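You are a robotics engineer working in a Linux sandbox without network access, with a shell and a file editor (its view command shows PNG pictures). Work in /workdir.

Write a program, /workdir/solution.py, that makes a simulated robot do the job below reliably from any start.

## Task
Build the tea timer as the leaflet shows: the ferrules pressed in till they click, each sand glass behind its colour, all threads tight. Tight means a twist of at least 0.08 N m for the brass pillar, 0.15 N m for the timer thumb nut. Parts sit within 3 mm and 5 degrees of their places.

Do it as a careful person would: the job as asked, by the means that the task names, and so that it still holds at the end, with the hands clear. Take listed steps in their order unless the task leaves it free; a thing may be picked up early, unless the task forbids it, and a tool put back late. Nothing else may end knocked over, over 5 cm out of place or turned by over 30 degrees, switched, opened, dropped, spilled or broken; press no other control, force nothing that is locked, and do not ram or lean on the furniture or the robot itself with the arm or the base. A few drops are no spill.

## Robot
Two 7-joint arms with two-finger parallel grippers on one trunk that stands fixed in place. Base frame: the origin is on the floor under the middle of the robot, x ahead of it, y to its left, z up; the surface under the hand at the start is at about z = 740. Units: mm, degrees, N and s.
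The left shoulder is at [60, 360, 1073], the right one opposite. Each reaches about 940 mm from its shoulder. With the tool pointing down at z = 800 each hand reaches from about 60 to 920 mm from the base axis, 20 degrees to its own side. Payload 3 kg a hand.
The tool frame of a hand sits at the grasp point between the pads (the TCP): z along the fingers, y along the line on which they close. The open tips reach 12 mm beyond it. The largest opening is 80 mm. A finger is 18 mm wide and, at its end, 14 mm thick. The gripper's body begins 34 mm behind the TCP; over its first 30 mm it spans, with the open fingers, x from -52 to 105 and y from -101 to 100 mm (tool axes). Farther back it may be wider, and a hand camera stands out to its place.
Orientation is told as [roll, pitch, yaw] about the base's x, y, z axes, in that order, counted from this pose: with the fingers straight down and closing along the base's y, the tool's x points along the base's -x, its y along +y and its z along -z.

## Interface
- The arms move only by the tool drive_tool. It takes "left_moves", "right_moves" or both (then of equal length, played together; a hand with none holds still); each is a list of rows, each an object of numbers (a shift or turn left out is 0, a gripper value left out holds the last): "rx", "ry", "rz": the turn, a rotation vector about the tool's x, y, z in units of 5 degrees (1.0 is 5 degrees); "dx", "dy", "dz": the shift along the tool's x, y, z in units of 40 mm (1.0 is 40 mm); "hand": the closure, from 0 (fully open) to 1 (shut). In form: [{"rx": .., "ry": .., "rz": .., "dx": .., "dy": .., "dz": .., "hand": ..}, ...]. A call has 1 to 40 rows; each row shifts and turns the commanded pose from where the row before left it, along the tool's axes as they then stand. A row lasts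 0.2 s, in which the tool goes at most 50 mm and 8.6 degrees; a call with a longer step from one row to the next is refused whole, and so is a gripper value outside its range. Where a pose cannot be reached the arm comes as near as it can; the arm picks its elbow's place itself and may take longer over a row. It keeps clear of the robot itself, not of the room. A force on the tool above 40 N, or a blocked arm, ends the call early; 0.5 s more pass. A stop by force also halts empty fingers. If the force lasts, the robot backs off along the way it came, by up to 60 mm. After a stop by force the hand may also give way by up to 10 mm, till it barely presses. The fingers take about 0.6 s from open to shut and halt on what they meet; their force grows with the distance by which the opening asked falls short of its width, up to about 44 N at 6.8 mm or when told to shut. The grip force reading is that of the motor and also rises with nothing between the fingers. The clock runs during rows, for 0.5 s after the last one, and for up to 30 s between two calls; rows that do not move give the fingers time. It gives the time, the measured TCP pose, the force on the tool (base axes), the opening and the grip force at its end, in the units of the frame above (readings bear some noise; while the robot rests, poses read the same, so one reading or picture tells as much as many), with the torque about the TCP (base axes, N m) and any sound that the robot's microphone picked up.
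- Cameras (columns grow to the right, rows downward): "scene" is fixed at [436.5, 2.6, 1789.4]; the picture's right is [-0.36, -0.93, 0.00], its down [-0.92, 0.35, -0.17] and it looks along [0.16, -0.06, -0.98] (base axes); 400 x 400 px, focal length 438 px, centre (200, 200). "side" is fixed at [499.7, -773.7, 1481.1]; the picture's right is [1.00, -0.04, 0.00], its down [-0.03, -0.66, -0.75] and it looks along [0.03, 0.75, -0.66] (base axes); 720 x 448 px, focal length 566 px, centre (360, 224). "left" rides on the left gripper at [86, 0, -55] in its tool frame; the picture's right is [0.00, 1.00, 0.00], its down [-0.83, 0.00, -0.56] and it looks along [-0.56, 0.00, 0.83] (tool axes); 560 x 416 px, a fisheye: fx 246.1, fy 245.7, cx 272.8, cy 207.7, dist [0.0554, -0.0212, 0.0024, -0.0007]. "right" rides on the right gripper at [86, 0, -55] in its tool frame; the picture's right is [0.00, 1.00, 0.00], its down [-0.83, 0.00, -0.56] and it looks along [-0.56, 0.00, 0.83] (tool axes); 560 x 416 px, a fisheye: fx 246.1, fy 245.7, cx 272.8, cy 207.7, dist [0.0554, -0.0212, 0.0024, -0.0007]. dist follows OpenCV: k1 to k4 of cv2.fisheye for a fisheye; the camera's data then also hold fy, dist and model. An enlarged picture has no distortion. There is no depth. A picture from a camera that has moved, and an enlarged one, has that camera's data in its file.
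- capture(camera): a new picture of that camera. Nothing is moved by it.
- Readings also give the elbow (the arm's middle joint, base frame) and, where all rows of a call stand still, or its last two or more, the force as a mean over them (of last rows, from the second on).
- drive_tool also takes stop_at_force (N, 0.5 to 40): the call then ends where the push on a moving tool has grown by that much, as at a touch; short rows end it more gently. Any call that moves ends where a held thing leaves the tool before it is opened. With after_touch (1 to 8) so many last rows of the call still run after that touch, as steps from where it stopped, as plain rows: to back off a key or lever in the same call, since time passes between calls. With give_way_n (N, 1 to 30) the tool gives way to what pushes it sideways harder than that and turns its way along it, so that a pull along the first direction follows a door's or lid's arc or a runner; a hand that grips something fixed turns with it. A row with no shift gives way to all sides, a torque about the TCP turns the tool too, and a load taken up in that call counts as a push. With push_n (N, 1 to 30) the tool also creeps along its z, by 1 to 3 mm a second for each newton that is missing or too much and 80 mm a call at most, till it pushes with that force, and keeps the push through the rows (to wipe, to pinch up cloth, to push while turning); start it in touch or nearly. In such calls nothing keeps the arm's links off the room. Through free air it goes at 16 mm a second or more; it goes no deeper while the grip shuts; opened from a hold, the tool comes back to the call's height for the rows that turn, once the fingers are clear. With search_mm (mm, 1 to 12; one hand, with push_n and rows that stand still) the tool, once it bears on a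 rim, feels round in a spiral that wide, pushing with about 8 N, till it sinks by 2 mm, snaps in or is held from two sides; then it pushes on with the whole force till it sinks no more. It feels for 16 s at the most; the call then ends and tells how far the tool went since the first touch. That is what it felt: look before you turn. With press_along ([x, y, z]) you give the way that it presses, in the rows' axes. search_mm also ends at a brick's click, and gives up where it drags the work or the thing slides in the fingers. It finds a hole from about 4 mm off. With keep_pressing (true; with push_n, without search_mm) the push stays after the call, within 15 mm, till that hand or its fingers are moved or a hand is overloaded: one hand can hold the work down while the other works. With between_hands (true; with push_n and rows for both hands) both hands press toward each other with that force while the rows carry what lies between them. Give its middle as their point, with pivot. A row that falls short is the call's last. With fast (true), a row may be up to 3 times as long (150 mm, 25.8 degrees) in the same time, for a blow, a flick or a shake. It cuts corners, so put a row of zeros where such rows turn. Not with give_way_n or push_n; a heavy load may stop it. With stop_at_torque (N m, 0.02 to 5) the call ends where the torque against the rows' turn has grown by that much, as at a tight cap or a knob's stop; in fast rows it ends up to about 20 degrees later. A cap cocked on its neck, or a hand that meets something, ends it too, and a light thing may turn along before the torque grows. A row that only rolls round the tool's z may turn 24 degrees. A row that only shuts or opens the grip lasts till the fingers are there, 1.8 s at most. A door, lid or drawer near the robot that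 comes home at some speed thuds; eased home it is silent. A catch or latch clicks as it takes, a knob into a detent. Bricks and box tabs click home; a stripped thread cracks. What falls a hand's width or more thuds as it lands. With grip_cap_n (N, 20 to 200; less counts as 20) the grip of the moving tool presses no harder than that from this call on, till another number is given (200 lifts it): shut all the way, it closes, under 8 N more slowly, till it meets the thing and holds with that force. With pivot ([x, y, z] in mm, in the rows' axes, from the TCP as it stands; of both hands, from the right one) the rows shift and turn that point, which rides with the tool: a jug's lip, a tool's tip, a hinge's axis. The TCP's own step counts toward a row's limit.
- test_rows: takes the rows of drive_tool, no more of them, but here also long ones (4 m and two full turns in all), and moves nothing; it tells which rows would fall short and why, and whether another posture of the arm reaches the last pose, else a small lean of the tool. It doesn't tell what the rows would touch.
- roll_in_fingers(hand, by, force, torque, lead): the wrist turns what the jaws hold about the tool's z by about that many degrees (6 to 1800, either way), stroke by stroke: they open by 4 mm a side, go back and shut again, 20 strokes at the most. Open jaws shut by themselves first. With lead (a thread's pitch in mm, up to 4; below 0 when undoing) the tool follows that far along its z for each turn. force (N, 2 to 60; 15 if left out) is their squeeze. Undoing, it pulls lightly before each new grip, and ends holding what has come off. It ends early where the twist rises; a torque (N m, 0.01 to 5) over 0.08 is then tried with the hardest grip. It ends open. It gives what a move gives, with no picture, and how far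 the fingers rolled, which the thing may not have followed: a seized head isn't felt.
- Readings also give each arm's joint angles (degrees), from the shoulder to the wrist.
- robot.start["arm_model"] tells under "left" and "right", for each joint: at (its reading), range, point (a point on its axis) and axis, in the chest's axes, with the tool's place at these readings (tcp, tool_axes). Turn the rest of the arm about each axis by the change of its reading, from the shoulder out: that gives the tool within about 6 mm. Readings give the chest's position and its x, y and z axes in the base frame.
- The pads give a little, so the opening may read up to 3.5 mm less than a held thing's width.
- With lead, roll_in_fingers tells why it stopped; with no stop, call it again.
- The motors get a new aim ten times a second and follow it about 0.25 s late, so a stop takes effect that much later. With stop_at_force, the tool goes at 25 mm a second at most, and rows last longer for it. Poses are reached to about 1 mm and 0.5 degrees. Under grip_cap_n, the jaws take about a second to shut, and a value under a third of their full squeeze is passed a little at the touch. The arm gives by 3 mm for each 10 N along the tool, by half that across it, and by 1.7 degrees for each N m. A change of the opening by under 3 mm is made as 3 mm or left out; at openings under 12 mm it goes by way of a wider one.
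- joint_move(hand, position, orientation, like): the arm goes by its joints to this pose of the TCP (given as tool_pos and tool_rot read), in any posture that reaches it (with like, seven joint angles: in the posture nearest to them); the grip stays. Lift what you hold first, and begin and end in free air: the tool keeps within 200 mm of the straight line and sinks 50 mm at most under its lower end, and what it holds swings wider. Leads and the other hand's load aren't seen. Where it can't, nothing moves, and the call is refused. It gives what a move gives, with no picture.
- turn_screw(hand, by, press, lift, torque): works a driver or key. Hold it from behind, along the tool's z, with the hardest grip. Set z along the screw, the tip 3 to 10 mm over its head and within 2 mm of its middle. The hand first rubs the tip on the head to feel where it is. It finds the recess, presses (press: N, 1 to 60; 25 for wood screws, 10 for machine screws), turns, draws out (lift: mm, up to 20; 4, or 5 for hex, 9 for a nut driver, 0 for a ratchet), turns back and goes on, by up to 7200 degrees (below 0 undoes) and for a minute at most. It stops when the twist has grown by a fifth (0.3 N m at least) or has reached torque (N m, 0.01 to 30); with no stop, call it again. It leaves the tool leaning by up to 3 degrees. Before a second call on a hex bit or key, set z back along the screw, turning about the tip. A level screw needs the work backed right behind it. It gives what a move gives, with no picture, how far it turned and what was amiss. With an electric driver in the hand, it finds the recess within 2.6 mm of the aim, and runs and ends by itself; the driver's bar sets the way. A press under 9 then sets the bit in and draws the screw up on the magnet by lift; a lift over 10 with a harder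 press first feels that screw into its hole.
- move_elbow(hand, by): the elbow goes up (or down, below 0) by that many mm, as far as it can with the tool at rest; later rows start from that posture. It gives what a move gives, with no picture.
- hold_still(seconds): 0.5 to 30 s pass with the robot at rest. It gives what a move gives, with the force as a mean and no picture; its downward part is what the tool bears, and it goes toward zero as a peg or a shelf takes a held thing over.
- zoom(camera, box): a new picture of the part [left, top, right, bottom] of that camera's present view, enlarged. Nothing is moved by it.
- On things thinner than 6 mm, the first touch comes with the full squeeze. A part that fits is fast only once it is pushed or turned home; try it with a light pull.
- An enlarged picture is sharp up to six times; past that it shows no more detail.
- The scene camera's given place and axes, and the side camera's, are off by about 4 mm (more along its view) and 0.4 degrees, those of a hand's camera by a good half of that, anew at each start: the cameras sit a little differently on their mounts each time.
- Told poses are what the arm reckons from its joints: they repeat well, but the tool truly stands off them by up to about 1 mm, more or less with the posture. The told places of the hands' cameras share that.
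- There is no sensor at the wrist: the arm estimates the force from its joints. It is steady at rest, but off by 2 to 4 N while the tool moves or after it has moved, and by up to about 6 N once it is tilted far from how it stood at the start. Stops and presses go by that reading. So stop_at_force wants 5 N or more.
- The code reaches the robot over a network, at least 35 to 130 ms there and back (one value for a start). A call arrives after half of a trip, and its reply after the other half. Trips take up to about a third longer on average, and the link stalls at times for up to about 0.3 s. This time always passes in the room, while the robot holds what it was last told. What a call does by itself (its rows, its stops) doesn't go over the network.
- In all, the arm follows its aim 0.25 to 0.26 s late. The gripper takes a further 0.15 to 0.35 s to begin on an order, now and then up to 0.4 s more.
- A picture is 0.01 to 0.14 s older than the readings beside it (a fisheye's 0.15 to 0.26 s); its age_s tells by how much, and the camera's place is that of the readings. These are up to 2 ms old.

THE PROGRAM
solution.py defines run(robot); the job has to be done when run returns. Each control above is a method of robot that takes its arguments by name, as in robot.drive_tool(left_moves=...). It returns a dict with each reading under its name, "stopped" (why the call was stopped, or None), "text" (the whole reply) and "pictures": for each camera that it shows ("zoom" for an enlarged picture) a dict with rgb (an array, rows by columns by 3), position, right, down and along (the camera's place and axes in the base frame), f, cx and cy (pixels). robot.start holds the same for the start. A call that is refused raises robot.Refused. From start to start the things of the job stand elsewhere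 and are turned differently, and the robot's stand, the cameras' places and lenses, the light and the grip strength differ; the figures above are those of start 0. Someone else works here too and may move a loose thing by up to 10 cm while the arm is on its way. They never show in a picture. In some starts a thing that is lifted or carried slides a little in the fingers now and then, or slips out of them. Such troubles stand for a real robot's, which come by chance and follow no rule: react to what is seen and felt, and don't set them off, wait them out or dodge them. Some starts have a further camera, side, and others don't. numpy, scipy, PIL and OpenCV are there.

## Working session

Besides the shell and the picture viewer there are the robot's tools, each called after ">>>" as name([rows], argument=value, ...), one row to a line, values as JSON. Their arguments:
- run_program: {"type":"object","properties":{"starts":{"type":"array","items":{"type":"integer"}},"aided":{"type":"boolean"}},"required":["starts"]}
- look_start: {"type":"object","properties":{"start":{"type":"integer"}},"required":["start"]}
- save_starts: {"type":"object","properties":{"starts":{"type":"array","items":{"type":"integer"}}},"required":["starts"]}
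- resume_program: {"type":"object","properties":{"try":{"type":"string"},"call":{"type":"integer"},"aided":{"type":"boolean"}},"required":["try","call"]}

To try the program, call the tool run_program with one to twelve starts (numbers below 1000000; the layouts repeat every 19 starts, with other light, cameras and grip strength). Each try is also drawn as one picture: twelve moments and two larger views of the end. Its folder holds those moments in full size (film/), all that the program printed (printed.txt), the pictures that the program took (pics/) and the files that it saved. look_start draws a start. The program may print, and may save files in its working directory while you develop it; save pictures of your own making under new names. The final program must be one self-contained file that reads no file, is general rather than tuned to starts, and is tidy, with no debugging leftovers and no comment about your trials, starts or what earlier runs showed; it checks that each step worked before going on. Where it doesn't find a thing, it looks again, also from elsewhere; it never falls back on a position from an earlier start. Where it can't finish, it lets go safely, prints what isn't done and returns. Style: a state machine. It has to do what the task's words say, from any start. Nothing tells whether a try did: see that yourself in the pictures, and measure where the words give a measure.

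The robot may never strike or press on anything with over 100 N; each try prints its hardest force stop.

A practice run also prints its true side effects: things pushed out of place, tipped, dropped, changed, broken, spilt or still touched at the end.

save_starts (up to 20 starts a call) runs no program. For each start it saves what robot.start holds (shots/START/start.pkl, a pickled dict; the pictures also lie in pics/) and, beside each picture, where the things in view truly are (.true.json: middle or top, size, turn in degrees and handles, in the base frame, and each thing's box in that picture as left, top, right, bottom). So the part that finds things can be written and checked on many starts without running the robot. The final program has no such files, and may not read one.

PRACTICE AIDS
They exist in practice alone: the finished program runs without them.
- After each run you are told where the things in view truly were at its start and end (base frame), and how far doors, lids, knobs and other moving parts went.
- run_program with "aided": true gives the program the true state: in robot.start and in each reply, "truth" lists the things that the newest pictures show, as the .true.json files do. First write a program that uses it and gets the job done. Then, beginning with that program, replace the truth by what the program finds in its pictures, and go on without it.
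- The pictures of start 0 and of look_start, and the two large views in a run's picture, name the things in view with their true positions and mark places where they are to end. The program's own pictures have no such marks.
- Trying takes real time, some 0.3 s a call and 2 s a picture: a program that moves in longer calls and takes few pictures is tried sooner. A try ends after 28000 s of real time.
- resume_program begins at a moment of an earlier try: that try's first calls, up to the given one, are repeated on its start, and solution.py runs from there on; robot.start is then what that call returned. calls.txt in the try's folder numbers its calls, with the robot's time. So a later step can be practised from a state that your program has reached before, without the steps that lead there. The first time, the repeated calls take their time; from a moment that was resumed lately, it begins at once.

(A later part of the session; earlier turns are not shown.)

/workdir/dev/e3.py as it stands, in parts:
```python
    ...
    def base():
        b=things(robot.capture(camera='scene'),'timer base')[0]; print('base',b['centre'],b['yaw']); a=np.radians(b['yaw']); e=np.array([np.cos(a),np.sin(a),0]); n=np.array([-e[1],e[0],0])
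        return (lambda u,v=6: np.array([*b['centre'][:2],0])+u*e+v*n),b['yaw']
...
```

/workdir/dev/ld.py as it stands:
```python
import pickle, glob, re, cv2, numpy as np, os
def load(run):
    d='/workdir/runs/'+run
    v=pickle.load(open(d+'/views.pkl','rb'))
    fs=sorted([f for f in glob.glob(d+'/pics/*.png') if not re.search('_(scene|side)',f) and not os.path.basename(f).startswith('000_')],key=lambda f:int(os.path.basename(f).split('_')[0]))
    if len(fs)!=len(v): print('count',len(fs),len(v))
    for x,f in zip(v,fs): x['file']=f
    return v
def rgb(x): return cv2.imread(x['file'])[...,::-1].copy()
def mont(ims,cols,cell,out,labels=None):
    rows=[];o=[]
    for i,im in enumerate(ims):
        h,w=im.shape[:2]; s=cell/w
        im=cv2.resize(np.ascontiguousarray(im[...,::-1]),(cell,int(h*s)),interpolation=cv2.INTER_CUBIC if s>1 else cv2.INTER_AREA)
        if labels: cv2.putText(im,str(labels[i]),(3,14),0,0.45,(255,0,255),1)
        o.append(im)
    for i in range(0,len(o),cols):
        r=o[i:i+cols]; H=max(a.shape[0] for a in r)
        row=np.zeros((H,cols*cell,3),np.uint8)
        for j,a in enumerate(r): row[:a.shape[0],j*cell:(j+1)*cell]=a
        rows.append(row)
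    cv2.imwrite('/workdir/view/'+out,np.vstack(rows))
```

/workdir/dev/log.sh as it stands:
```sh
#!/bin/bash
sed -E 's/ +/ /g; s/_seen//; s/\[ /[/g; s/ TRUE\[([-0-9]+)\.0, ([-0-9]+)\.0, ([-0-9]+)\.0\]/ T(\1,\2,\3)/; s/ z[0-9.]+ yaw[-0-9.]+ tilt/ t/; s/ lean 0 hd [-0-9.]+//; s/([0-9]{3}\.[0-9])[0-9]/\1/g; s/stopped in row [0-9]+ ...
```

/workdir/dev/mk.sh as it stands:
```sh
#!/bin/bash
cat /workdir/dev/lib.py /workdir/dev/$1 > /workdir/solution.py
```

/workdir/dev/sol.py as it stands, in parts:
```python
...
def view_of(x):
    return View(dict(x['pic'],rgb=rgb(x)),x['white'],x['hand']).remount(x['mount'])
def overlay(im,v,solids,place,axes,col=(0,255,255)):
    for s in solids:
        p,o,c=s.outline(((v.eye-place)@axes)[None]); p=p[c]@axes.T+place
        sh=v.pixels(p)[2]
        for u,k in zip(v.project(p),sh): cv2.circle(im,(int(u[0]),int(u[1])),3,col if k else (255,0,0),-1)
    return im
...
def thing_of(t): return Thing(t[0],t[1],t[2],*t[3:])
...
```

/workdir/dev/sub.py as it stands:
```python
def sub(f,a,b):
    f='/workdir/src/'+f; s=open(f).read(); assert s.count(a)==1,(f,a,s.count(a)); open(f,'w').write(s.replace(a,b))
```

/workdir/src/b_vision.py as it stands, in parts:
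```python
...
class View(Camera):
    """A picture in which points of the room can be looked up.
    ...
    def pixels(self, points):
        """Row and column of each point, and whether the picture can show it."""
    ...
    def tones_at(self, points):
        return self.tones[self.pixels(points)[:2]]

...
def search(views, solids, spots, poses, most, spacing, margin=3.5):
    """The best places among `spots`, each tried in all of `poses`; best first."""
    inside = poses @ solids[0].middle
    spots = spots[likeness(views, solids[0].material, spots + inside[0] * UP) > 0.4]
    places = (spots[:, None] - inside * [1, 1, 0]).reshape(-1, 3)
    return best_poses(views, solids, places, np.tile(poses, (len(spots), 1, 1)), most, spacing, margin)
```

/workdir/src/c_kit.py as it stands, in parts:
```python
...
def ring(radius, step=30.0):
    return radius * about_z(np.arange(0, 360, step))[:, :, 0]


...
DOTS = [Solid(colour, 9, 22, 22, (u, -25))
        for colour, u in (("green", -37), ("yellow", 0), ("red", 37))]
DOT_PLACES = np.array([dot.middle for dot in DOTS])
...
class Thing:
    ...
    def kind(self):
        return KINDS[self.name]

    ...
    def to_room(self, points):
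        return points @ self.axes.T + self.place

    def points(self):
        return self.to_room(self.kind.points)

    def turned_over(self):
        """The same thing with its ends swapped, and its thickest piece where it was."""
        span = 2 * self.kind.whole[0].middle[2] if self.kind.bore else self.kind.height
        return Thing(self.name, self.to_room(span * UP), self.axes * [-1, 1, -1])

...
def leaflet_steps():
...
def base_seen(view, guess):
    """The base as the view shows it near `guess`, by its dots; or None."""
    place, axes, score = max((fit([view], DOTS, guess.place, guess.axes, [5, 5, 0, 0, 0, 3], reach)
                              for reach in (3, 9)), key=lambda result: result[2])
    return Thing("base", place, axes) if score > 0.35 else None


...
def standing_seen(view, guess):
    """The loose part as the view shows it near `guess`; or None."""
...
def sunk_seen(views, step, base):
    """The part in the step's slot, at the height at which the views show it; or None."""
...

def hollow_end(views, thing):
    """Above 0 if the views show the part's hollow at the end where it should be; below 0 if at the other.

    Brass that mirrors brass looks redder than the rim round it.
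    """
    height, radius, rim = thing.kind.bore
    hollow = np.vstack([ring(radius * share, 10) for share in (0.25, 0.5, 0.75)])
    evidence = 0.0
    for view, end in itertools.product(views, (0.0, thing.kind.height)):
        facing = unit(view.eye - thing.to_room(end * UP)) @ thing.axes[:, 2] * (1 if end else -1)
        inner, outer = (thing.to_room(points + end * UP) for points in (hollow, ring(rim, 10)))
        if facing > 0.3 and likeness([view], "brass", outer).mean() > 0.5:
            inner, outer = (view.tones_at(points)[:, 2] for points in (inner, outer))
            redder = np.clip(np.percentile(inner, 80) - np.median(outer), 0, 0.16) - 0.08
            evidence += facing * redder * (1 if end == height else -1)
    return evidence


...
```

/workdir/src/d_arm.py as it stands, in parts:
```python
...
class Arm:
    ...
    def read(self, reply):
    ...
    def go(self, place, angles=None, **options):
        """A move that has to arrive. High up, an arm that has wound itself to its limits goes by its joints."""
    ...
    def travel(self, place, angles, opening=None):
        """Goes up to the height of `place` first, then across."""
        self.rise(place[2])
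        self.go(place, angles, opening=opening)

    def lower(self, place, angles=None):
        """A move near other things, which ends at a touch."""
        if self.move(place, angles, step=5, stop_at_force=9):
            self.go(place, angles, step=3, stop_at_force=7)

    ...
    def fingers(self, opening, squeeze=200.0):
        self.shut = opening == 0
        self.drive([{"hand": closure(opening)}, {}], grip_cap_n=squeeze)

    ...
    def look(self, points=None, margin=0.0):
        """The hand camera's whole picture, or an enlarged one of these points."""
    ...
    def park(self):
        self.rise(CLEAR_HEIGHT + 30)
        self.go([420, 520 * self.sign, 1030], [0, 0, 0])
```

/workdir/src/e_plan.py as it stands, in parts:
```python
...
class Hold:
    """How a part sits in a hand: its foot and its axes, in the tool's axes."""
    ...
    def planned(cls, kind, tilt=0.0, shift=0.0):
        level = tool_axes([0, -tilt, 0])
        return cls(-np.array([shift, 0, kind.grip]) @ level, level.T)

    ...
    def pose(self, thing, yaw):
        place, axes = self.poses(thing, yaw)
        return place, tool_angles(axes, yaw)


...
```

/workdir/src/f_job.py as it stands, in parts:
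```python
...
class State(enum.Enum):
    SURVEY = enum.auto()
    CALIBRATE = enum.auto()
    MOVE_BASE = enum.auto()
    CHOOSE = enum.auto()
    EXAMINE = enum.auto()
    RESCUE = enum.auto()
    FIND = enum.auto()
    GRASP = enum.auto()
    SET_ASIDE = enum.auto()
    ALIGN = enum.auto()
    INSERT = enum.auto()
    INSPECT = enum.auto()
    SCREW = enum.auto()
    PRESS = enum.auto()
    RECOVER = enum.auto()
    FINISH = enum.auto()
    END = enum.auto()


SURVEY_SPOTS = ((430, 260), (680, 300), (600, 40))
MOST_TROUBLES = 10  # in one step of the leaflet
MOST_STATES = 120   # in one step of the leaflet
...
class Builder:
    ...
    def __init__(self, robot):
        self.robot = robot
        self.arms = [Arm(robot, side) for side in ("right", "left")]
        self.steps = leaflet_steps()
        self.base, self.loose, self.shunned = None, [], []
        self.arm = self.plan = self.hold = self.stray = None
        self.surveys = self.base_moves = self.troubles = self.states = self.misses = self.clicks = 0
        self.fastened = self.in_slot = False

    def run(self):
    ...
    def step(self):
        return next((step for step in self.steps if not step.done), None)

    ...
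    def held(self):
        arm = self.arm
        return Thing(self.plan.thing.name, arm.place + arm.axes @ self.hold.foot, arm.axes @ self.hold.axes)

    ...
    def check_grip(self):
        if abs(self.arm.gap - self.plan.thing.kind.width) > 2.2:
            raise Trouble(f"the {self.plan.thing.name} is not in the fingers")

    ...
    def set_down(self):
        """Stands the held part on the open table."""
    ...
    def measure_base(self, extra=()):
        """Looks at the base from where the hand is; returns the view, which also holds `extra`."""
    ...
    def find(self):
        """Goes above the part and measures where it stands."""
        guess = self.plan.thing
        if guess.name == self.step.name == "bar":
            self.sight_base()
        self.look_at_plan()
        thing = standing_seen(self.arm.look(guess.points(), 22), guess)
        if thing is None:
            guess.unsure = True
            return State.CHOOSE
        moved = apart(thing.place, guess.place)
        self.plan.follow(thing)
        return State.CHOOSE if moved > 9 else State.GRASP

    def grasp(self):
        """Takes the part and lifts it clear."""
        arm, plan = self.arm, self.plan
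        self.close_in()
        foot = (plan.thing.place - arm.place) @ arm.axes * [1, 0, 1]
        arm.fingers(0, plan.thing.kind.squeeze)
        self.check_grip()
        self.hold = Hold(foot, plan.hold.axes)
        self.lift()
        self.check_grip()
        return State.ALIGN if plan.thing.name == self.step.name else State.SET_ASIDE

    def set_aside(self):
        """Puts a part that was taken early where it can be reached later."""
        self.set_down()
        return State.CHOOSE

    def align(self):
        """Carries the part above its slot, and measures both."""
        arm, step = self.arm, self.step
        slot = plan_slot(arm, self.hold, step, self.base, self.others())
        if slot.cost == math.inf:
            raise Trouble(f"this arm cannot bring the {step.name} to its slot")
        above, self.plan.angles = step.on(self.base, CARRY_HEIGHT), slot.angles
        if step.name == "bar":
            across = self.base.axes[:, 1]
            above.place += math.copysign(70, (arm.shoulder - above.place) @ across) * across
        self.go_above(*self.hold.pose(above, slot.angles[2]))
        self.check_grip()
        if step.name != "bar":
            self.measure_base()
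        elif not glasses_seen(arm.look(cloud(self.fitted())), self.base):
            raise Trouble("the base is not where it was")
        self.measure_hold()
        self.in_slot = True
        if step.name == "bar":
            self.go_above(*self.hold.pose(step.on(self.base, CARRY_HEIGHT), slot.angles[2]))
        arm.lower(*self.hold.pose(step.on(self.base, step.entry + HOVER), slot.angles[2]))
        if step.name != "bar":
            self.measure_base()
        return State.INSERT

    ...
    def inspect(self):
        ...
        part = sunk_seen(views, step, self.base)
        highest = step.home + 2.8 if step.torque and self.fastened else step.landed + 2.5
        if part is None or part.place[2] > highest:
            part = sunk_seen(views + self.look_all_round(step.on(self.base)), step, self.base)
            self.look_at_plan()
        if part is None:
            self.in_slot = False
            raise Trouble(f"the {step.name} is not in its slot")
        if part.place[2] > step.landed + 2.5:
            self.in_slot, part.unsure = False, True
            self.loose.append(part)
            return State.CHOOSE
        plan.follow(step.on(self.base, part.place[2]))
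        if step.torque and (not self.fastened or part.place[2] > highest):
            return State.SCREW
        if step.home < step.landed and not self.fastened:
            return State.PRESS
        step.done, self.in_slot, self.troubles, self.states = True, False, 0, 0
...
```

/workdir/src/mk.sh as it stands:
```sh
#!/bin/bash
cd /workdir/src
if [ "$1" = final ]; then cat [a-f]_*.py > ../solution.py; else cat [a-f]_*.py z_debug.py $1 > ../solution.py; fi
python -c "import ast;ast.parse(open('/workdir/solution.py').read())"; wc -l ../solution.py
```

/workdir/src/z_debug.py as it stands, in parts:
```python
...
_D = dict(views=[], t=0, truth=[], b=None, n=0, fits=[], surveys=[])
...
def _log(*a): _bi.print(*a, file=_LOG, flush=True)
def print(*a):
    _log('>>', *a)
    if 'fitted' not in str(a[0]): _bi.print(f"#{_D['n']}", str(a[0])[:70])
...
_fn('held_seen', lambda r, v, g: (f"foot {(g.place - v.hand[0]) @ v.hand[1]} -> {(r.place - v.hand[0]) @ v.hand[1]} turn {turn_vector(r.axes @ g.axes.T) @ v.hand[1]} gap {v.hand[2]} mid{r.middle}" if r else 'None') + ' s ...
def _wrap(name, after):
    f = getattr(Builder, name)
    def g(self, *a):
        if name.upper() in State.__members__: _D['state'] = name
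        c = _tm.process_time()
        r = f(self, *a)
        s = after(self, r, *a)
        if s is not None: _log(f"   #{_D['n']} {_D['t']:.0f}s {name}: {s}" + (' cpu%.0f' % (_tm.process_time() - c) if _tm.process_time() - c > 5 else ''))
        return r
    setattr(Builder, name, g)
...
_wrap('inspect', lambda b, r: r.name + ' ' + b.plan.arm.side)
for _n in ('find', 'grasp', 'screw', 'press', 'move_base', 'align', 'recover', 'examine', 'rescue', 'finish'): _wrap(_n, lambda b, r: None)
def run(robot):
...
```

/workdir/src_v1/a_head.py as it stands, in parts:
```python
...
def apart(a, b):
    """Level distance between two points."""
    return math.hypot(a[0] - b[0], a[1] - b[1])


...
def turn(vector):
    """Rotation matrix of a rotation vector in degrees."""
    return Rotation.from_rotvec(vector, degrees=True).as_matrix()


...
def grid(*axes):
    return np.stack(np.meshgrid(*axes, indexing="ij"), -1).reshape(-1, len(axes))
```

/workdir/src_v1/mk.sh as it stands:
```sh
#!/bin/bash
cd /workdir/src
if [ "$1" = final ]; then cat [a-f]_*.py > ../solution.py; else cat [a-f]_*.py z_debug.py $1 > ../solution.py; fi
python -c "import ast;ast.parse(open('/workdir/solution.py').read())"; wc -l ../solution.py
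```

View /workdir/view/m.png

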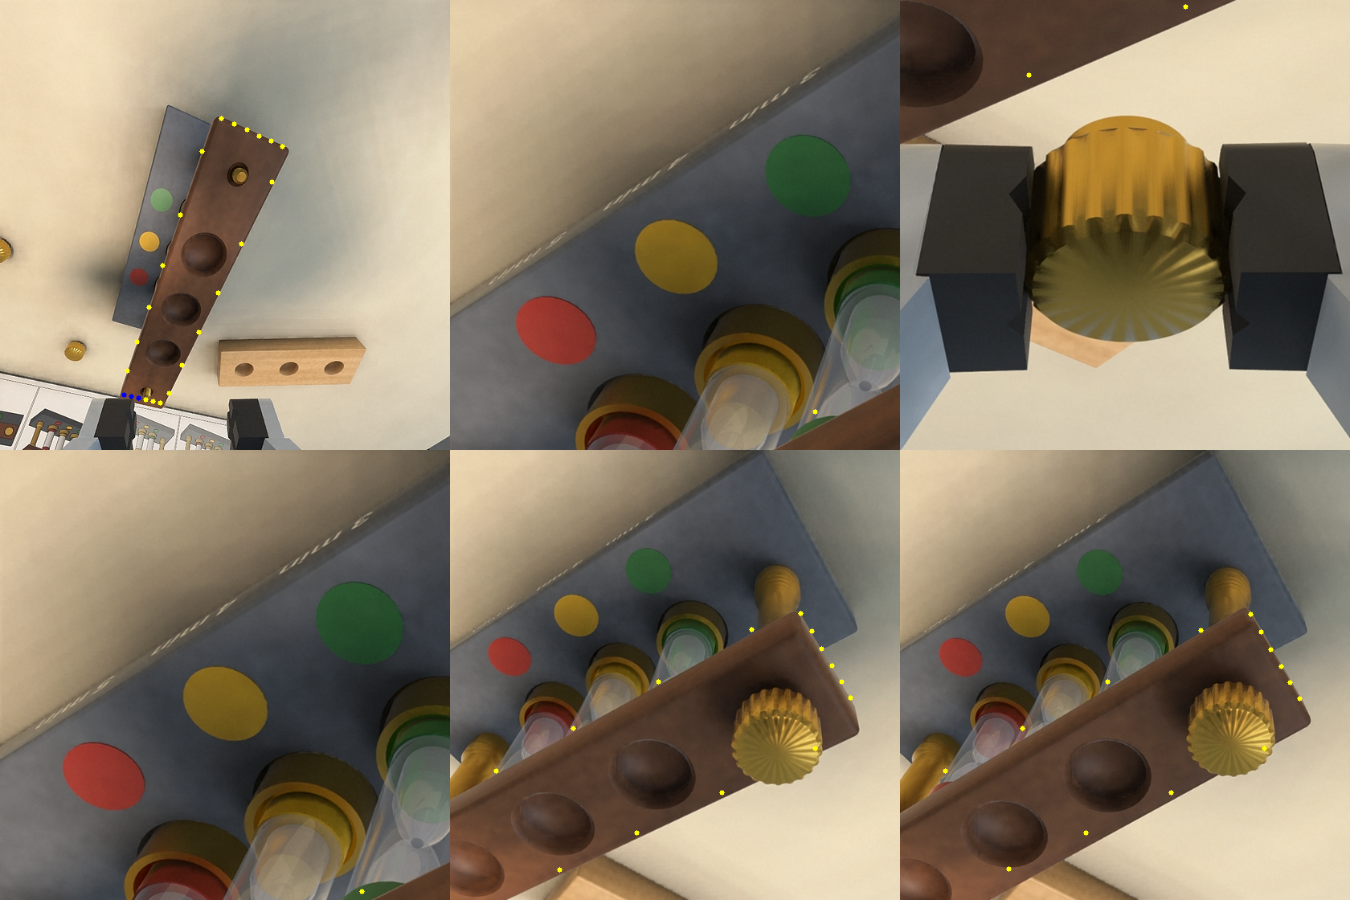

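```bash
cd /workdir; python - <<'EOF'
import glob,re
out=[]
for f in sorted(glob.glob('runs/0[23][0-9]_start*/log.txt')):
    L=open(f).read().split('\n')
    for i,l in enumerate(L):
        if '>> bar fitted' in l:
            j=i
            while 'insert: INSPECT' not in L[j]: j-=1
            m=re.search(r'p\[[-\d.]+, [-\d.]+, ([\d.]+)\]',L[j-1]); k=j
            while 'held_seen' not in L[k]: k-=1
            foot=float(re.search(r'-> \[\s*\S+\s+\S+\s+([\d.]+)',L[k]).group(1))
            s=re.search(r' z(8[\d.]+)',L[i-1]).group(1)
            out.append(f"{f.split('/')[1][4:].replace('start','')}:{float(m.group(1))-foot-844:.1f}/{s}" if m else 'none')
print(' '.join(out))
EOF
dev/log.sh 030_start118 | grep -B5 -A3 "not where" | cut -c1-200
```

```text
none 101:0.2/844.6 102:-0.6/843.6 103:-0.0/844.6 104:-0.3/843.6 105:0.2/843.6 106:-0.1/843.4 107:2.3/843.5 none 109:-0.1/844.7 110:-0.3/843.0 111:-0.0/842.7 112:0.3/844.1 113:0.2/844.0 114:0.1/844.6 119:-0.1/844.6 115:-0.2/841.6 116:-0.0/844.7 117:0.1/843.8 118:-0.5/843.5 none 121:-0.3/844.6 122:6.2/844.9 123:-0.1/843.5
 #233 644s choose: ferrule 37 right cost 29 angles [0. 0. 50.] open 40
 #238 standing: ferrule mid[466.1 -0.5 749.4] z740.5 sc0.82
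 #246 base: [662.7 -158.3] -73.91 sc0.82
 #248 held: foot [0.7 -0. 21.55] -> [0.66 0.13 21.87] turn [-0.01 0.69 0. ] gap 26.0 mid[678.3 -192.7 911.3] sc[0.72 0.71 0.11 0.12]
 #251 base: None sc0.09
>> align: the base is not where it was
 #257 692 drive p[480.1, -120.1, 761.9] F[1.0, -0.7, 0.9] gap 26.0 TOUCH row 31 
 #259 695s set_down: [480. -120. 740.] [0.1 -0.6 49.6]
 #284 733s survey: base(663,-158) green(717,116) red g(696,168) yello(734,63) nut(548,-287) nut(410,-14) board(674,-389) holde(715,115) ferru(480,-120,749,l0?) bar(366,-299) leafl(900,-100) cpu6
--
 #296 756s choose: ferrule 37 right cost 22 angles [-0. 12. 25.] open 40
 #300 standing: ferrule mid[480.3 -120.6 749.2] z740.2 sc0.78
 #308 base: [662.9 -158.3] -73.85 sc0.75
 #310 held: foot [-4.02 -0. 19.67] -> [-3.47 0.06 19.96] turn [-0.01 0.51 -0. ] gap 25.8 mid[679.5 -192.9 912.0] sc[0.53 0.56 0.29 0.14]
 #313 base: None sc0.00
>> align: the base is not where it was
 #319 813 drive p[481.7, -120.2, 760.7] F[1.4, -0.6, 1.9] gap 25.8 TOUCH row 32 
 #321 816s set_down: [480. -120. 740.] [-0.2 11.5 25. ]
 #346 852s survey: base(663,-158) green(717,116) red g(696,168) yello(734,63) nut(548,-287) nut(410,-14) board(674,-389) holde(715,115) ferru(480,-120,749,l0?) bar(370,-300) leafl(900,-100) cpu7
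```

```bash
cd /workdir; python - <<'EOF'
exec(open('/workdir/dev/sol.py').read())
V=[x for x in load('030_start118') if x['n'] in (246,251,308,313)]
ims=[]
for x in V:
    v=view_of(x); im=np.ascontiguousarray(rgb(x)[...,::-1])
    b=[thing_of(t) for t in x['things'] if t[0]=='base'][0]
    overlay(im,v,DOTS,b.place,b.axes)
    ims.append(cv2.resize(im,(340,340))); print(x['n'],x['state'],x['side'],x['white'],x['hand'][0])
cv2.imwrite('view/m.png',np.hstack(ims))
EOF
dev/log.sh 030_start118 | awk '/#346/{n++} n>0' | grep -E "choose: f|base:|>>" | head -14 | cut -c1-150
```

```text
246 align right [5.15 0.14 0.06] [ 678.4 -192.2  924.2]
251 align right [5.15 0.14 0.06] [ 678.6 -190.8  799.6]
308 align right [5.15 0.14 0.06] [ 679.2 -192.3  923.3]
313 align right [5.15 0.14 0.06] [ 678.4 -190.9  798.4]
 #358 874s choose: ferrule 37 right cost 46 angles [0. 12. 80.] open 40
>> grasp: the ferrule is not in the fingers
 #404 956s choose: ferrule 37 right cost 46 angles [-0. 12. 45.] open 40
 #416 base: [662.8 -158.3] -73.89 sc0.97
 #421 base: [662.5 -158.4] -73.75 sc0.82
 #430 base: [662.5 -158.1] -73.80 sc0.85
 #442 base: [662.5 -158.6] -73.92 sc0.84
>> ferrule fitted
 #456 base: [663.1 -158.6] -74.02 sc0.93
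 #461 base: [661.9 -159.4] -74.04 sc0.95
 #477 base: [662.7 -158.5] -73.92 sc0.95
>> green glass fitted
 #489 base: [662.8 -158.2 ] -73.85 sc1.00
 #494 base: [662.5 -158.3] -73.84 sc0.85
```

View /workdir/view/m.png

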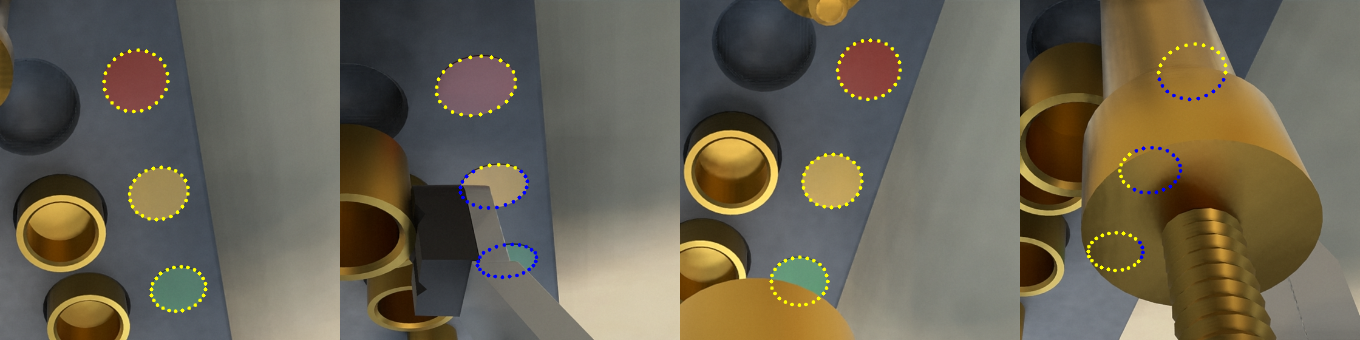

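```bash
cd /workdir; cat > dev/bf.py <<'EOF'
exec(open('/workdir/dev/sol.py').read())
def feat(v,bar):
    def L(u,pts):
        p=bar.to_room(pts+[u,0,15.0]); sh=v.pixels(p)[2]
        return v.tones_at(p)[sh,0]
    disc=np.vstack([ring(r,15) for r in (3,6,9)])
    out=[]
    for u in (-37,0,37):
        a=L(u,disc); b=L(u,np.vstack([ring(16,10)]))
        out.append((np.median(b)-np.percentile(a,25)) if len(a)>20 and len(b)>10 else np.nan)
    return np.array(out)
if __name__=='__main__':
  ims=[]
  for run in sys.argv[1:]:
    try: V=load(run)
    except Exception as e: continue
    for x in V:
        if x['caller']=='find' and x['target'][0]=='bar':
            v=view_of(x); bar=standing_seen(v,thing_of(x['target']))
            if bar is None: print(run,x['n'],None); continue
            print(run[4:],x['n'],'w%.1f'%x['white'][0],feat(v,bar),end=' | ')
            g=grid(np.arange(-20,20,.5),np.arange(-100,100,.5),[15.0])[:,[1,0,2]]
            r,c,_=v.pixels(bar.to_room(g)); ims.append(rgb(x)[r,c][:,::-1].reshape(80,400,3))
  ims+= [ims[0]*0]*(-len(ims)%3)
  cv2.imwrite('/workdir/view/m.png',np.vstack([np.hstack(ims[i:i+3]) for i in range(0,len(ims),3)]))
EOF
python dev/bf.py $(ls runs | grep -E '^0(23|24|30)_')
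```

```text
start100 455 w5.2 [0.07 0.05 0.12] | start101 369 w5.2 [0.02 0.08 0.15] | start102 364 w5.0 [0.09 0.06 0.11] | start103 407 w5.4 [0.03 0.02 0.07] | start104 413 w5.2 [0.06 0.01 0.14] | start105 367 w5.2 [0.08 0.05 0.19] | start106 368 w5.2 [0.03 0.04 0.15] | start107 425 w5.1 [0.1  0.13 0.11] | start108 412 w5.1 [0.04 0.03 0.06] | start109 385 w5.3 [0.01 0.06 0.03] | start110 359 w5.2 [ 0.03 -0.    0.08] | start111 364 w5.2 [0.06 0.03 0.04] | start112 528 w5.2 [0.12 0.1  0.11] | start113 376 w5.2 [0.04 0.07 0.12] | start114 379 w5.2 [0.07 0.06 0.08] | start119 418 w5.4 [0.09 0.07 0.17] | start115 395 w5.3 [0.04 0.04 0.07] | start116 430 w5.1 [0.11 0.07 0.14] | start117 420 w5.2 [0.14 0.14 0.18] | start118 536 w5.2 [0.13 0.06 0.18] | start120 368 w5.3 [0.02 0.08 0.14] | start121 474 w5.3 [0.08 0.05 0.1 ] | start122 417 w5.3 [0.03 0.02 0.04] | start122 456 w5.3 [0.41 0.37 0.37] | start123 356 w5.2 [0.06 0.02 0.06] | 
```

View /workdir/view/m.png

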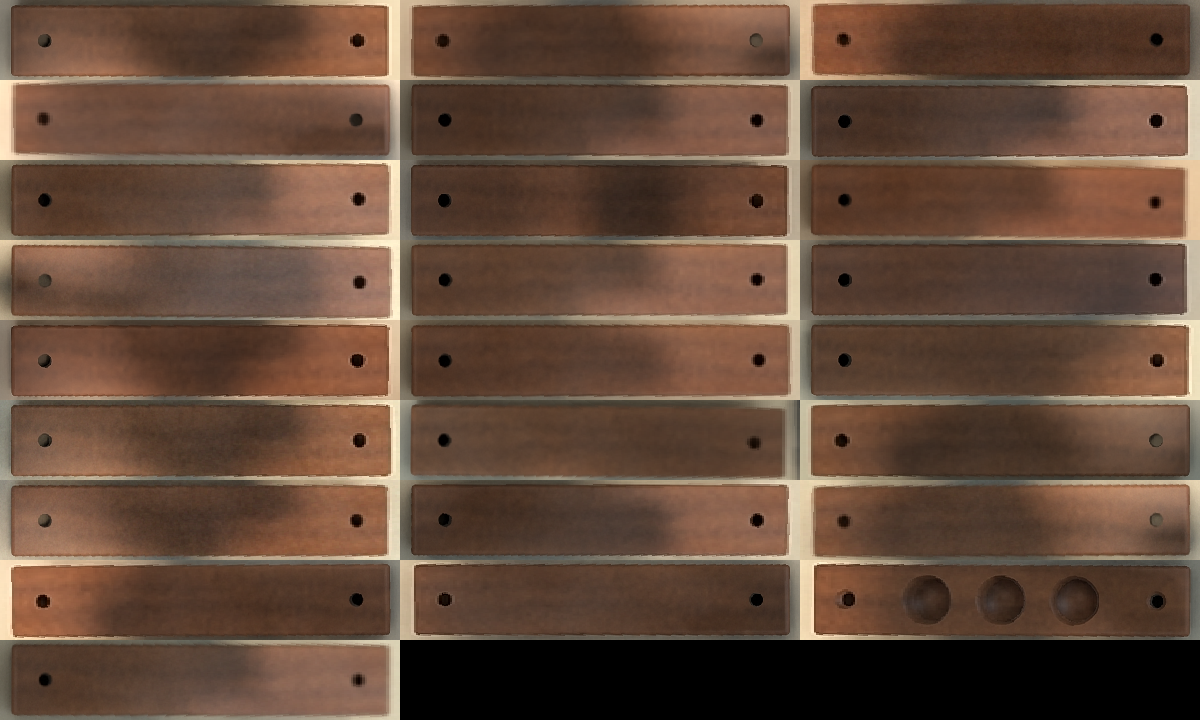

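```bash
cd /workdir; cat > /tmp/ed.py <<'EOF'
exec(open('/workdir/dev/sub.py').read())
sub('c_kit.py', '''def hollow_end(views, thing):
''', '''def hollows_up(view, thing):
    """Whether it is the bar, lying upside down: the view then shows the rims of the hollows for the glasses."""
    middles = np.array([[[dot.at[0], 0, thing.kind.height]] for dot in DOTS])
    inner, outer = (view.tones_at(thing.to_room(middles + ring(radius, 10)))[..., 0] for radius in (9.5, 14))
    return thing.name == "bar" and np.median(outer - inner) > 0.08


def hollow_end(views, thing):
''')
sub('f_job.py', '''    SET_ASIDE = enum.auto()
''', '''    TURN_OVER = enum.auto()
    SET_ASIDE = enum.auto()
''')
sub('f_job.py', '''MOST_TROUBLES = 10 ''', '''MEETING = np.array([580.0, 0.0, 1025.0])  # where one hand passes the bar to the other
MOST_TROUBLES = 10 ''')
sub('f_job.py', '''        self.fastened = self.in_slot = False
''', '''        self.fastened = self.in_slot = self.flipped = False
''')
sub('f_job.py', '''        thing = standing_seen(self.arm.look(guess.points(), 22), guess)
        if thing is None:
            guess.unsure = True
            return State.CHOOSE
        moved = apart(thing.place, guess.place)
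''', '''        view = self.arm.look(guess.points(), 22)
        thing = standing_seen(view, guess)
        if thing is None:
            guess.unsure = True
            return State.CHOOSE
        moved, self.flipped = apart(thing.place, guess.place), hollows_up(view, thing)
''')
sub('f_job.py', '''        return State.ALIGN if plan.thing.name == self.step.name else State.SET_ASIDE

    def set_aside(self):
        """Puts a part that was taken early where it can be reached later."""
        self.set_down()
''', '''        if self.flipped:
            return State.TURN_OVER
        return State.ALIGN if plan.thing.name == self.step.name else State.SET_ASIDE

    def turn_over(self):
        """Passes the bar to the other hand, which takes it from the opposite face."""
        free = next(arm for arm in self.arms if arm is not self.arm)
        self.arm.travel(*self.hold.pose(Thing("bar", MEETING, turn([-90 * self.arm.sign, 0, 0])), 0))
        self.check_grip()
        bar = self.held().turned_over()
        along = self.arm.place[0] - bar.place[0]
        hold = Hold.planned(bar.kind, shift=along - math.copysign(45, along))
        place, angles = hold.pose(bar, 0)
        try:
            free.go(place + 70 * bar.axes[:, 2], angles, opening=60)
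            free.lower(place)
            free.fingers(0)
            if abs(free.gap - bar.kind.width) < 2.2:
                self.arm, self.hold, free = free, hold, self.arm
        finally:
            free.fingers(60)
            free.go(free.place - 70 * free.axes[:, 2], free.angles, step=12)
            free.park()
        return State.SET_ASIDE

    def set_aside(self):
        """Puts a part where it can be taken anew when its turn comes."""
        self.check_grip()
        self.set_down()
''')
sub('f_job.py', '''        if step.name != "bar":
            self.measure_base()
        return State.INSERT
''', '''        if step.name != "bar":  # from so low, the dots are sharper but may be hidden
            self.base = base_seen(arm.look(self.base.to_room(DOT_PLACES), 18), self.base) or self.base
        return State.INSERT
''')
sub('f_job.py', '''        if part.place[2] > step.landed + 2.5:
''', '''        if part.place[2] > step.landed + 2.5 or hollows_up(views[0], part):
''')
sub('z_debug.py', '''def _wrap(name, after):''', '''def _hol(view, thing):
    middles = np.array([[[dot.at[0], 0, thing.kind.height]] for dot in DOTS])
    inner, outer = (view.tones_at(thing.to_room(middles + ring(radius, 10)))[..., 0] for radius in (9.5, 14))
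    return np.median(outer - inner)
_hu = hollows_up
def hollows_up(v, t):
    r = _hu(v, t)
    if t.name == 'bar': _log(f"   #{_D['n']} hollows {r} {_hol(v, t):.3f} white {v.white}")
    return r
def _wrap(name, after):''')
sub('z_debug.py', "'recover', 'examine',", "'turn_over', 'recover', 'examine',")
EOF
python /tmp/ed.py; cat > dev/flip.py <<'EOF'

def _setup(b):
    b.steps = [next(s for s in leaflet_steps() if s.name == 'bar')]
    b.base_moves = 3
    st = dict(n=0)
    find = b.find
    def find2():
        r = find()
        if r is State.GRASP:
            print('find flipped', b.flipped) if 0 else print(f'find flipped={b.flipped}')
            st['n'] += 1
            if st['n'] == 1: b.flipped = True
        return r
    def align():
        b.set_down(); print('TEST OK'); b.steps.pop(0)
        return State.CHOOSE
    b.find, b.align = find2, align
EOF
src/mk.sh ../dev/flip.py; awk 'length>120' src/[a-f]_*.py; python - <<'EOF'
exec(open('/workdir/dev/sol.py').read())
import pickle
for f in sorted(glob.glob('shots/*/start.pkl'),key=lambda f:int(f.split('/')[1])):
    st=pickle.load(open(f,'rb')); w=[View(st['pictures'][s]).white[0] for s in ('left','right')]
    if max(w)>5.45 or min(w)<4.9: print(f.split('/')[1],np.round(w,2),end='; ')
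print()
out=[]
for run in [r for r in os.listdir('runs') if r[:3] in ('023','024','030')]:
    for x in load(run):
        if x['caller']=='find' and x['target'][0]=='bar' or x['caller']=='measure_base' and x['state']=='inspect' and x['step'][0]=='bar':
            v=view_of(x); b=[thing_of(t) for t in x['things'] if t[0]=='base'][0]
            bar=standing_seen(v,thing_of(x['target'])) if x['caller']=='find' else sunk_seen([v],leaflet_steps()[8],b)
            m=np.array([[[dot.at[0],0,15]] for dot in DOTS]); i,o=(v.tones_at(bar.to_room(m+ring(r,10)))[...,0] for r in (9.5,14))
            out.append(np.median(o-i))
print(np.sort(out).round(3).tolist())
EOF
```

```text
1910 ../solution.py
6 [4.87 5.05]; 7 [5.58 5.18]; 8 [5.24 5.45]; 14 [4.78 5.22]; 16 [5.05 4.89]; 18 [5.06 4.87]; 
[0.007000000216066837, 0.008999999612569809, 0.009999999776482582, 0.010999999940395355, 0.010999999940395355, 0.012000000104308128, 0.012000000104308128, 0.012000000104308128, 0.013000000268220901, 0.013000000268220901, 0.013000000268220901, 0.013000000268220901, 0.013000000268220901, 0.014000000432133675, 0.014000000432133675, 0.014000000432133675, 0.014999999664723873, 0.014999999664723873, 0.014999999664723873, 0.01600000075995922, 0.01600000075995922, 0.017000000923871994, 0.017000000923871994, 0.017999999225139618, 0.01899999938905239, 0.01899999938905239, 0.01899999938905239, 0.019999999552965164, 0.020999999716877937, 0.02199999988079071, 0.02199999988079071, 0.023000000044703484, 0.023000000044703484, 0.024000000208616257, 0.02500000037252903, 0.026000000536441803, 0.027000000700354576, 0.027000000700354576, 0.02800000086426735, 0.02800000086426735, 0.02800000086426735, 0.03200000151991844, 0.03200000151991844, 0.032999999821186066, 0.03500000014901161, 0.04100000113248825, 0.04500000178813934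, 0.4480000138282776, 0.4740000069141388]
```

```bash
cd /workdir; sed -i 's/np.median(outer - inner) > 0.08/np.median(outer - inner) > 0.12/' src/c_kit.py; src/mk.sh ../dev/flip.py; grep -l "" runs/0*_start{42,44,45,48,51,56}/log.txt 2>/dev/null | tail -6; python - <<'EOF'
exec(open('/workdir/dev/sol.py').read())
for run in sorted(os.listdir('runs')):
    try:
        V=load(run); w={x['side']:round(float(x['white'][0]),2) for x in V}
        if max(w.values())>5.5: print(run,w)
    except Exception as e: pass
EOF
```

```text
1910 ../solution.py
runs/019_start42/log.txt
runs/019_start44/log.txt
runs/019_start48/log.txt
runs/019_start51/log.txt
runs/019_start56/log.txt
015_start7 {'right': 5.18, 'left': 5.58}
017_start7 {'right': 5.18, 'left': 5.58}
018_start7 {'right': 5.18, 'left': 5.58}
019_start7 {'right': 5.18, 'left': 5.58}
029_start7 {'right': 5.18, 'left': 5.58}
```

>>> run_program(starts=[7,14,8,45], aided=true)

```text
start 7: the program ran to its end; ended at 460 s after 226 calls; force stops 0; side effects: none; picture: runs/031_start7/film.png
truly, at the start (base frame, mm): timer base middle [630.0, 76.0, 756.0], turned -86.0 degrees; green sand glass middle [661.0, 369.0, 791.0], turned -104.0 degrees; yellow sand glass middle [648.0, 315.0, 791.0], turned -104.0 degrees; red sand glass middle [674.0, 422.0, 791.0], turned -104.0 degrees; walnut bar middle [433.0, -17.0, 747.0], turned -16.0 degrees; brass pillar middle [751.0, 18.0, 804.0], turned -102.0 degrees; timer thumb nut middle [641.0, 246.0, 748.0], turned -75.0 degrees; brass pillar middle [734.0, -61.0, 804.0], turned -102.0 degrees; timer thumb nut middle [489.0, 101.0, 748.0], turned -17.0 degrees; brass ferrule middle [478.0, 161.0, 749.0], turned -46.0 degrees; brass ferrule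 middle [521.0, 265.0, 749.0], turned 124.0 degrees; brass ferrule middle [468.0, 358.0, 749.0], turned -89.0 degrees; pillar board middle [742.0, -21.0, 750.0], turned -102.0 degrees; leaflet middle [919.0, 50.0, 873.0], turned -91.0 degrees; glass holder middle [661.0, 369.0, 752.0], turned -104.0 degrees
truly, at the end (base frame, mm): timer base middle [630.0, 76.0, 756.0], turned -86.0 degrees; green sand glass middle [661.0, 369.0, 791.0], turned -104.0 degrees; yellow sand glass middle [648.0, 315.0, 791.0], turned -104.0 degrees; red sand glass middle [674.0, 422.0, 791.0], turned -104.0 degrees; walnut bar middle [419.0, -59.0, 747.0], turned -60.0 degrees; brass pillar middle [751.0, 18.0, 804.0], turned -102.0 degrees; timer thumb nut middle [641.0, 246.0, 748.0], turned -75.0 degrees; brass pillar middle [734.0, -61.0, 804.0], turned -102.0 degrees; timer thumb nut middle [489.0, 101.0, 748.0], turned -17.0 degrees; brass ferrule middle [478.0, 161.0, 749.0], turned -46.0 degrees; brass ferrule middle [521.0, 265.0, 749.0], turned 124.0 degrees; brass ferrule middle [468.0, 358.0, 749.0], turned -89.0 degrees; caddy middle [450.0, -780.0, 775.0], turned 0.0 degrees; glass holder middle [661.0, 369.0, 752.0], turned -104.0 degrees; honey middle [420.0, -865.0, 768.0], turned -20.0 degrees
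#85 find flipped=False
#126 find flipped=True
#168 find flipped=False
#176 align: the part slipped out of the right hand
#210 find flipped=False
#221 TEST OK
#221 the tea timer is built
#226 END t=460 undone 0 surveys 2 mem 244MB

start 14: the program ran to its end; ended at 377 s after 181 calls; force stops 0; side effects: none; picture: runs/031_start14/film.png
truly, at the start (base frame, mm): timer base middle [694.0, -39.0, 756.0], turned 51.0 degrees; green sand glass middle [728.0, 203.0, 791.0], turned -73.0 degrees; yellow sand glass middle [744.0, 150.0, 791.0], turned -73.0 degrees; red sand glass middle [712.0, 255.0, 791.0], turned -73.0 degrees; walnut bar middle [501.0, -39.0, 747.0], turned 109.0 degrees; brass pillar middle [605.0, -241.0, 804.0], turned -65.0 degrees; timer thumb nut middle [722.0, -363.0, 748.0], turned -92.0 degrees; brass pillar middle [639.0, -314.0, 804.0], turned -65.0 degrees; timer thumb nut middle [774.0, -193.0, 748.0], turned 138.0 degrees; brass ferrule middle [558.0, 105.0, 749.0], turned -108.0 degrees; brass ferrule middle [503.0, 118.0, 749.0], turned -79.0 degrees; brass ferrule middle [586.0, 191.0, 749.0], turned -44.0 degrees; pillar board middle [622.0, -278.0, 750.0], turned -65.0 degrees; glass holder middle [728.0, 203.0, 752.0], turned -73.0 degrees
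truly, at the end (base frame, mm): timer base middle [694.0, -39.0, 756.0], turned 51.0 degrees; green sand glass middle [728.0, 203.0, 791.0], turned -73.0 degrees; yellow sand glass middle [744.0, 150.0, 791.0], turned -73.0 degrees; red sand glass middle [712.0, 255.0, 791.0], turned -73.0 degrees; walnut bar middle [422.0, -60.0, 747.0], turned -150.0 degrees; brass pillar middle [605.0, -241.0, 804.0], turned -65.0 degrees; timer thumb nut middle [722.0, -363.0, 748.0], turned -92.0 degrees; brass pillar middle [639.0, -314.0, 804.0], turned -65.0 degrees; timer thumb nut middle [774.0, -193.0, 748.0], turned 138.0 degrees; brass ferrule middle [558.0, 105.0, 749.0], turned -108.0 degrees; brass ferrule middle [503.0, 118.0, 749.0], turned -79.0 degrees; brass ferrule middle [586.0, 191.0, 749.0], turned -44.0 degrees; pillar board middle [622.0, -278.0, 750.0], turned -65.0 degrees
#83 find flipped=False
#124 find flipped=True
#165 find flipped=False
#176 TEST OK
#176 the tea timer is built
#181 END t=376 undone 0 surveys 1 mem 229MB

start 8: the program ran to its end; ended at 449 s after 232 calls; force stops 1, the hardest at 40 N; side effects: none; picture: runs/031_start8/film.png
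truly, at the start (base frame, mm): timer base middle [654.0, 107.0, 756.0], turned 2.0 degrees; green sand glass middle [739.0, 290.0, 791.0], turned -66.0 degrees; yellow sand glass middle [761.0, 240.0, 791.0], turned -66.0 degrees; red sand glass middle [717.0, 341.0, 791.0], turned -66.0 degrees; walnut bar middle [543.0, -144.0, 747.0], turned -72.0 degrees; brass pillar middle [758.0, -180.0, 804.0], turned -75.0 degrees; timer thumb nut middle [823.0, 40.0, 748.0], turned -120.0 degrees; brass pillar middle [778.0, -257.0, 804.0], turned -75.0 degrees; timer thumb nut middle [723.0, -53.0, 748.0], turned 69.0 degrees; brass ferrule middle [482.0, 145.0, 749.0], turned 80.0 degrees; brass ferrule middle [580.0, 256.0, 749.0], turned 2.0 degrees; brass ferrule middle [647.0, 208.0, 749.0], turned -99.0 degrees; glass holder middle [739.0, 290.0, 752.0], turned -66.0 degrees; caddy middle [500.0, -830.0, 775.0], turned 0.0 degrees
truly, at the end (base frame, mm): timer base middle [654.0, 107.0, 756.0], turned 2.0 degrees; green sand glass middle [739.0, 290.0, 791.0], turned -66.0 degrees; yellow sand glass middle [761.0, 240.0, 791.0], turned -66.0 degrees; red sand glass middle [717.0, 341.0, 791.0], turned -66.0 degrees; walnut bar middle [420.0, -80.0, 747.0], turned 0.0 degrees; brass pillar middle [758.0, -180.0, 804.0], turned -75.0 degrees; timer thumb nut middle [823.0, 40.0, 748.0], turned -120.0 degrees; brass pillar middle [778.0, -257.0, 804.0], turned -75.0 degrees; timer thumb nut middle [723.0, -53.0, 748.0], turned 69.0 degrees; brass ferrule middle [482.0, 145.0, 749.0], turned 80.0 degrees; brass ferrule middle [580.0, 256.0, 749.0], turned 2.0 degrees; brass ferrule middle [647.0, 208.0, 749.0], turned -99.0 degrees; caddy middle [500.0, -830.0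, 775.0], turned 0.0 degrees
#83 find flipped=False
#117 choose: no bar is seen within reach
#149 find flipped=True
#183 choose: no bar is seen within reach
#216 find flipped=False
#227 TEST OK
#227 the tea timer is built
#232 END t=449 undone 0 surveys 3 mem 248MB

start 45: the program ran to its end; ended at 254 s after 137 calls; force stops 0; side effects: none; picture: runs/031_start45/film.png
truly, at the start (base frame, mm): timer base middle [630.0, 76.0, 756.0], turned -86.0 degrees; green sand glass middle [661.0, 369.0, 791.0], turned -104.0 degrees; yellow sand glass middle [648.0, 315.0, 791.0], turned -104.0 degrees; red sand glass middle [674.0, 422.0, 791.0], turned -104.0 degrees; walnut bar middle [433.0, -17.0, 747.0], turned -16.0 degrees; brass pillar middle [751.0, 18.0, 804.0], turned -102.0 degrees; timer thumb nut middle [641.0, 246.0, 748.0], turned -75.0 degrees; brass pillar middle [734.0, -61.0, 804.0], turned -102.0 degrees; timer thumb nut middle [489.0, 101.0, 748.0], turned -17.0 degrees; brass ferrule middle [478.0, 161.0, 749.0], turned -46.0 degrees; brass ferrule middle [521.0, 265.0, 749.0], turned 124.0 degrees; brass ferrule middle [468.0, 358.0, 749.0], turned -89.0 degrees; pillar board middle [742.0, -21.0, 750.0], turned -102.0 degrees; glass holder middle [661.0, 369.0, 752.0], turned -104.0 degrees; leaflet middle [919.0, 50.0, 873.0], turned -91.0 degrees
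truly, at the end (base frame, mm): timer base middle [630.0, 76.0, 756.0], turned -86.0 degrees; green sand glass middle [661.0, 369.0, 791.0], turned -104.0 degrees; yellow sand glass middle [648.0, 315.0, 791.0], turned -104.0 degrees; red sand glass middle [674.0, 422.0, 791.0], turned -104.0 degrees; walnut bar middle [420.0, -60.0, 747.0], turned 121.0 degrees; brass pillar middle [751.0, 18.0, 804.0], turned -102.0 degrees; timer thumb nut middle [641.0, 246.0, 748.0], turned -75.0 degrees; brass pillar middle [734.0, -61.0, 804.0], turned -102.0 degrees; timer thumb nut middle [489.0, 101.0, 748.0], turned -17.0 degrees; brass ferrule middle [478.0, 161.0, 749.0], turned -46.0 degrees; brass ferrule middle [521.0, 265.0, 749.0], turned 124.0 degrees; brass ferrule middle [468.0, 358.0, 749.0], turned -89.0 degrees; caddy middle [450.0, -780.0, 775.0], turned 0.0 degrees; glass holder middle [661.0, 369.0, 752.0], turned -104.0 degrees; honey middle [420.0, -865.0, 768.0], turned -20.0 degrees
#83 find flipped=False
#89 turn_over: the part slipped out of the left hand
#121 find flipped=False
#132 TEST OK
#132 the tea timer is built
#137 END t=254 undone 0 surveys 2 mem 242MB
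```

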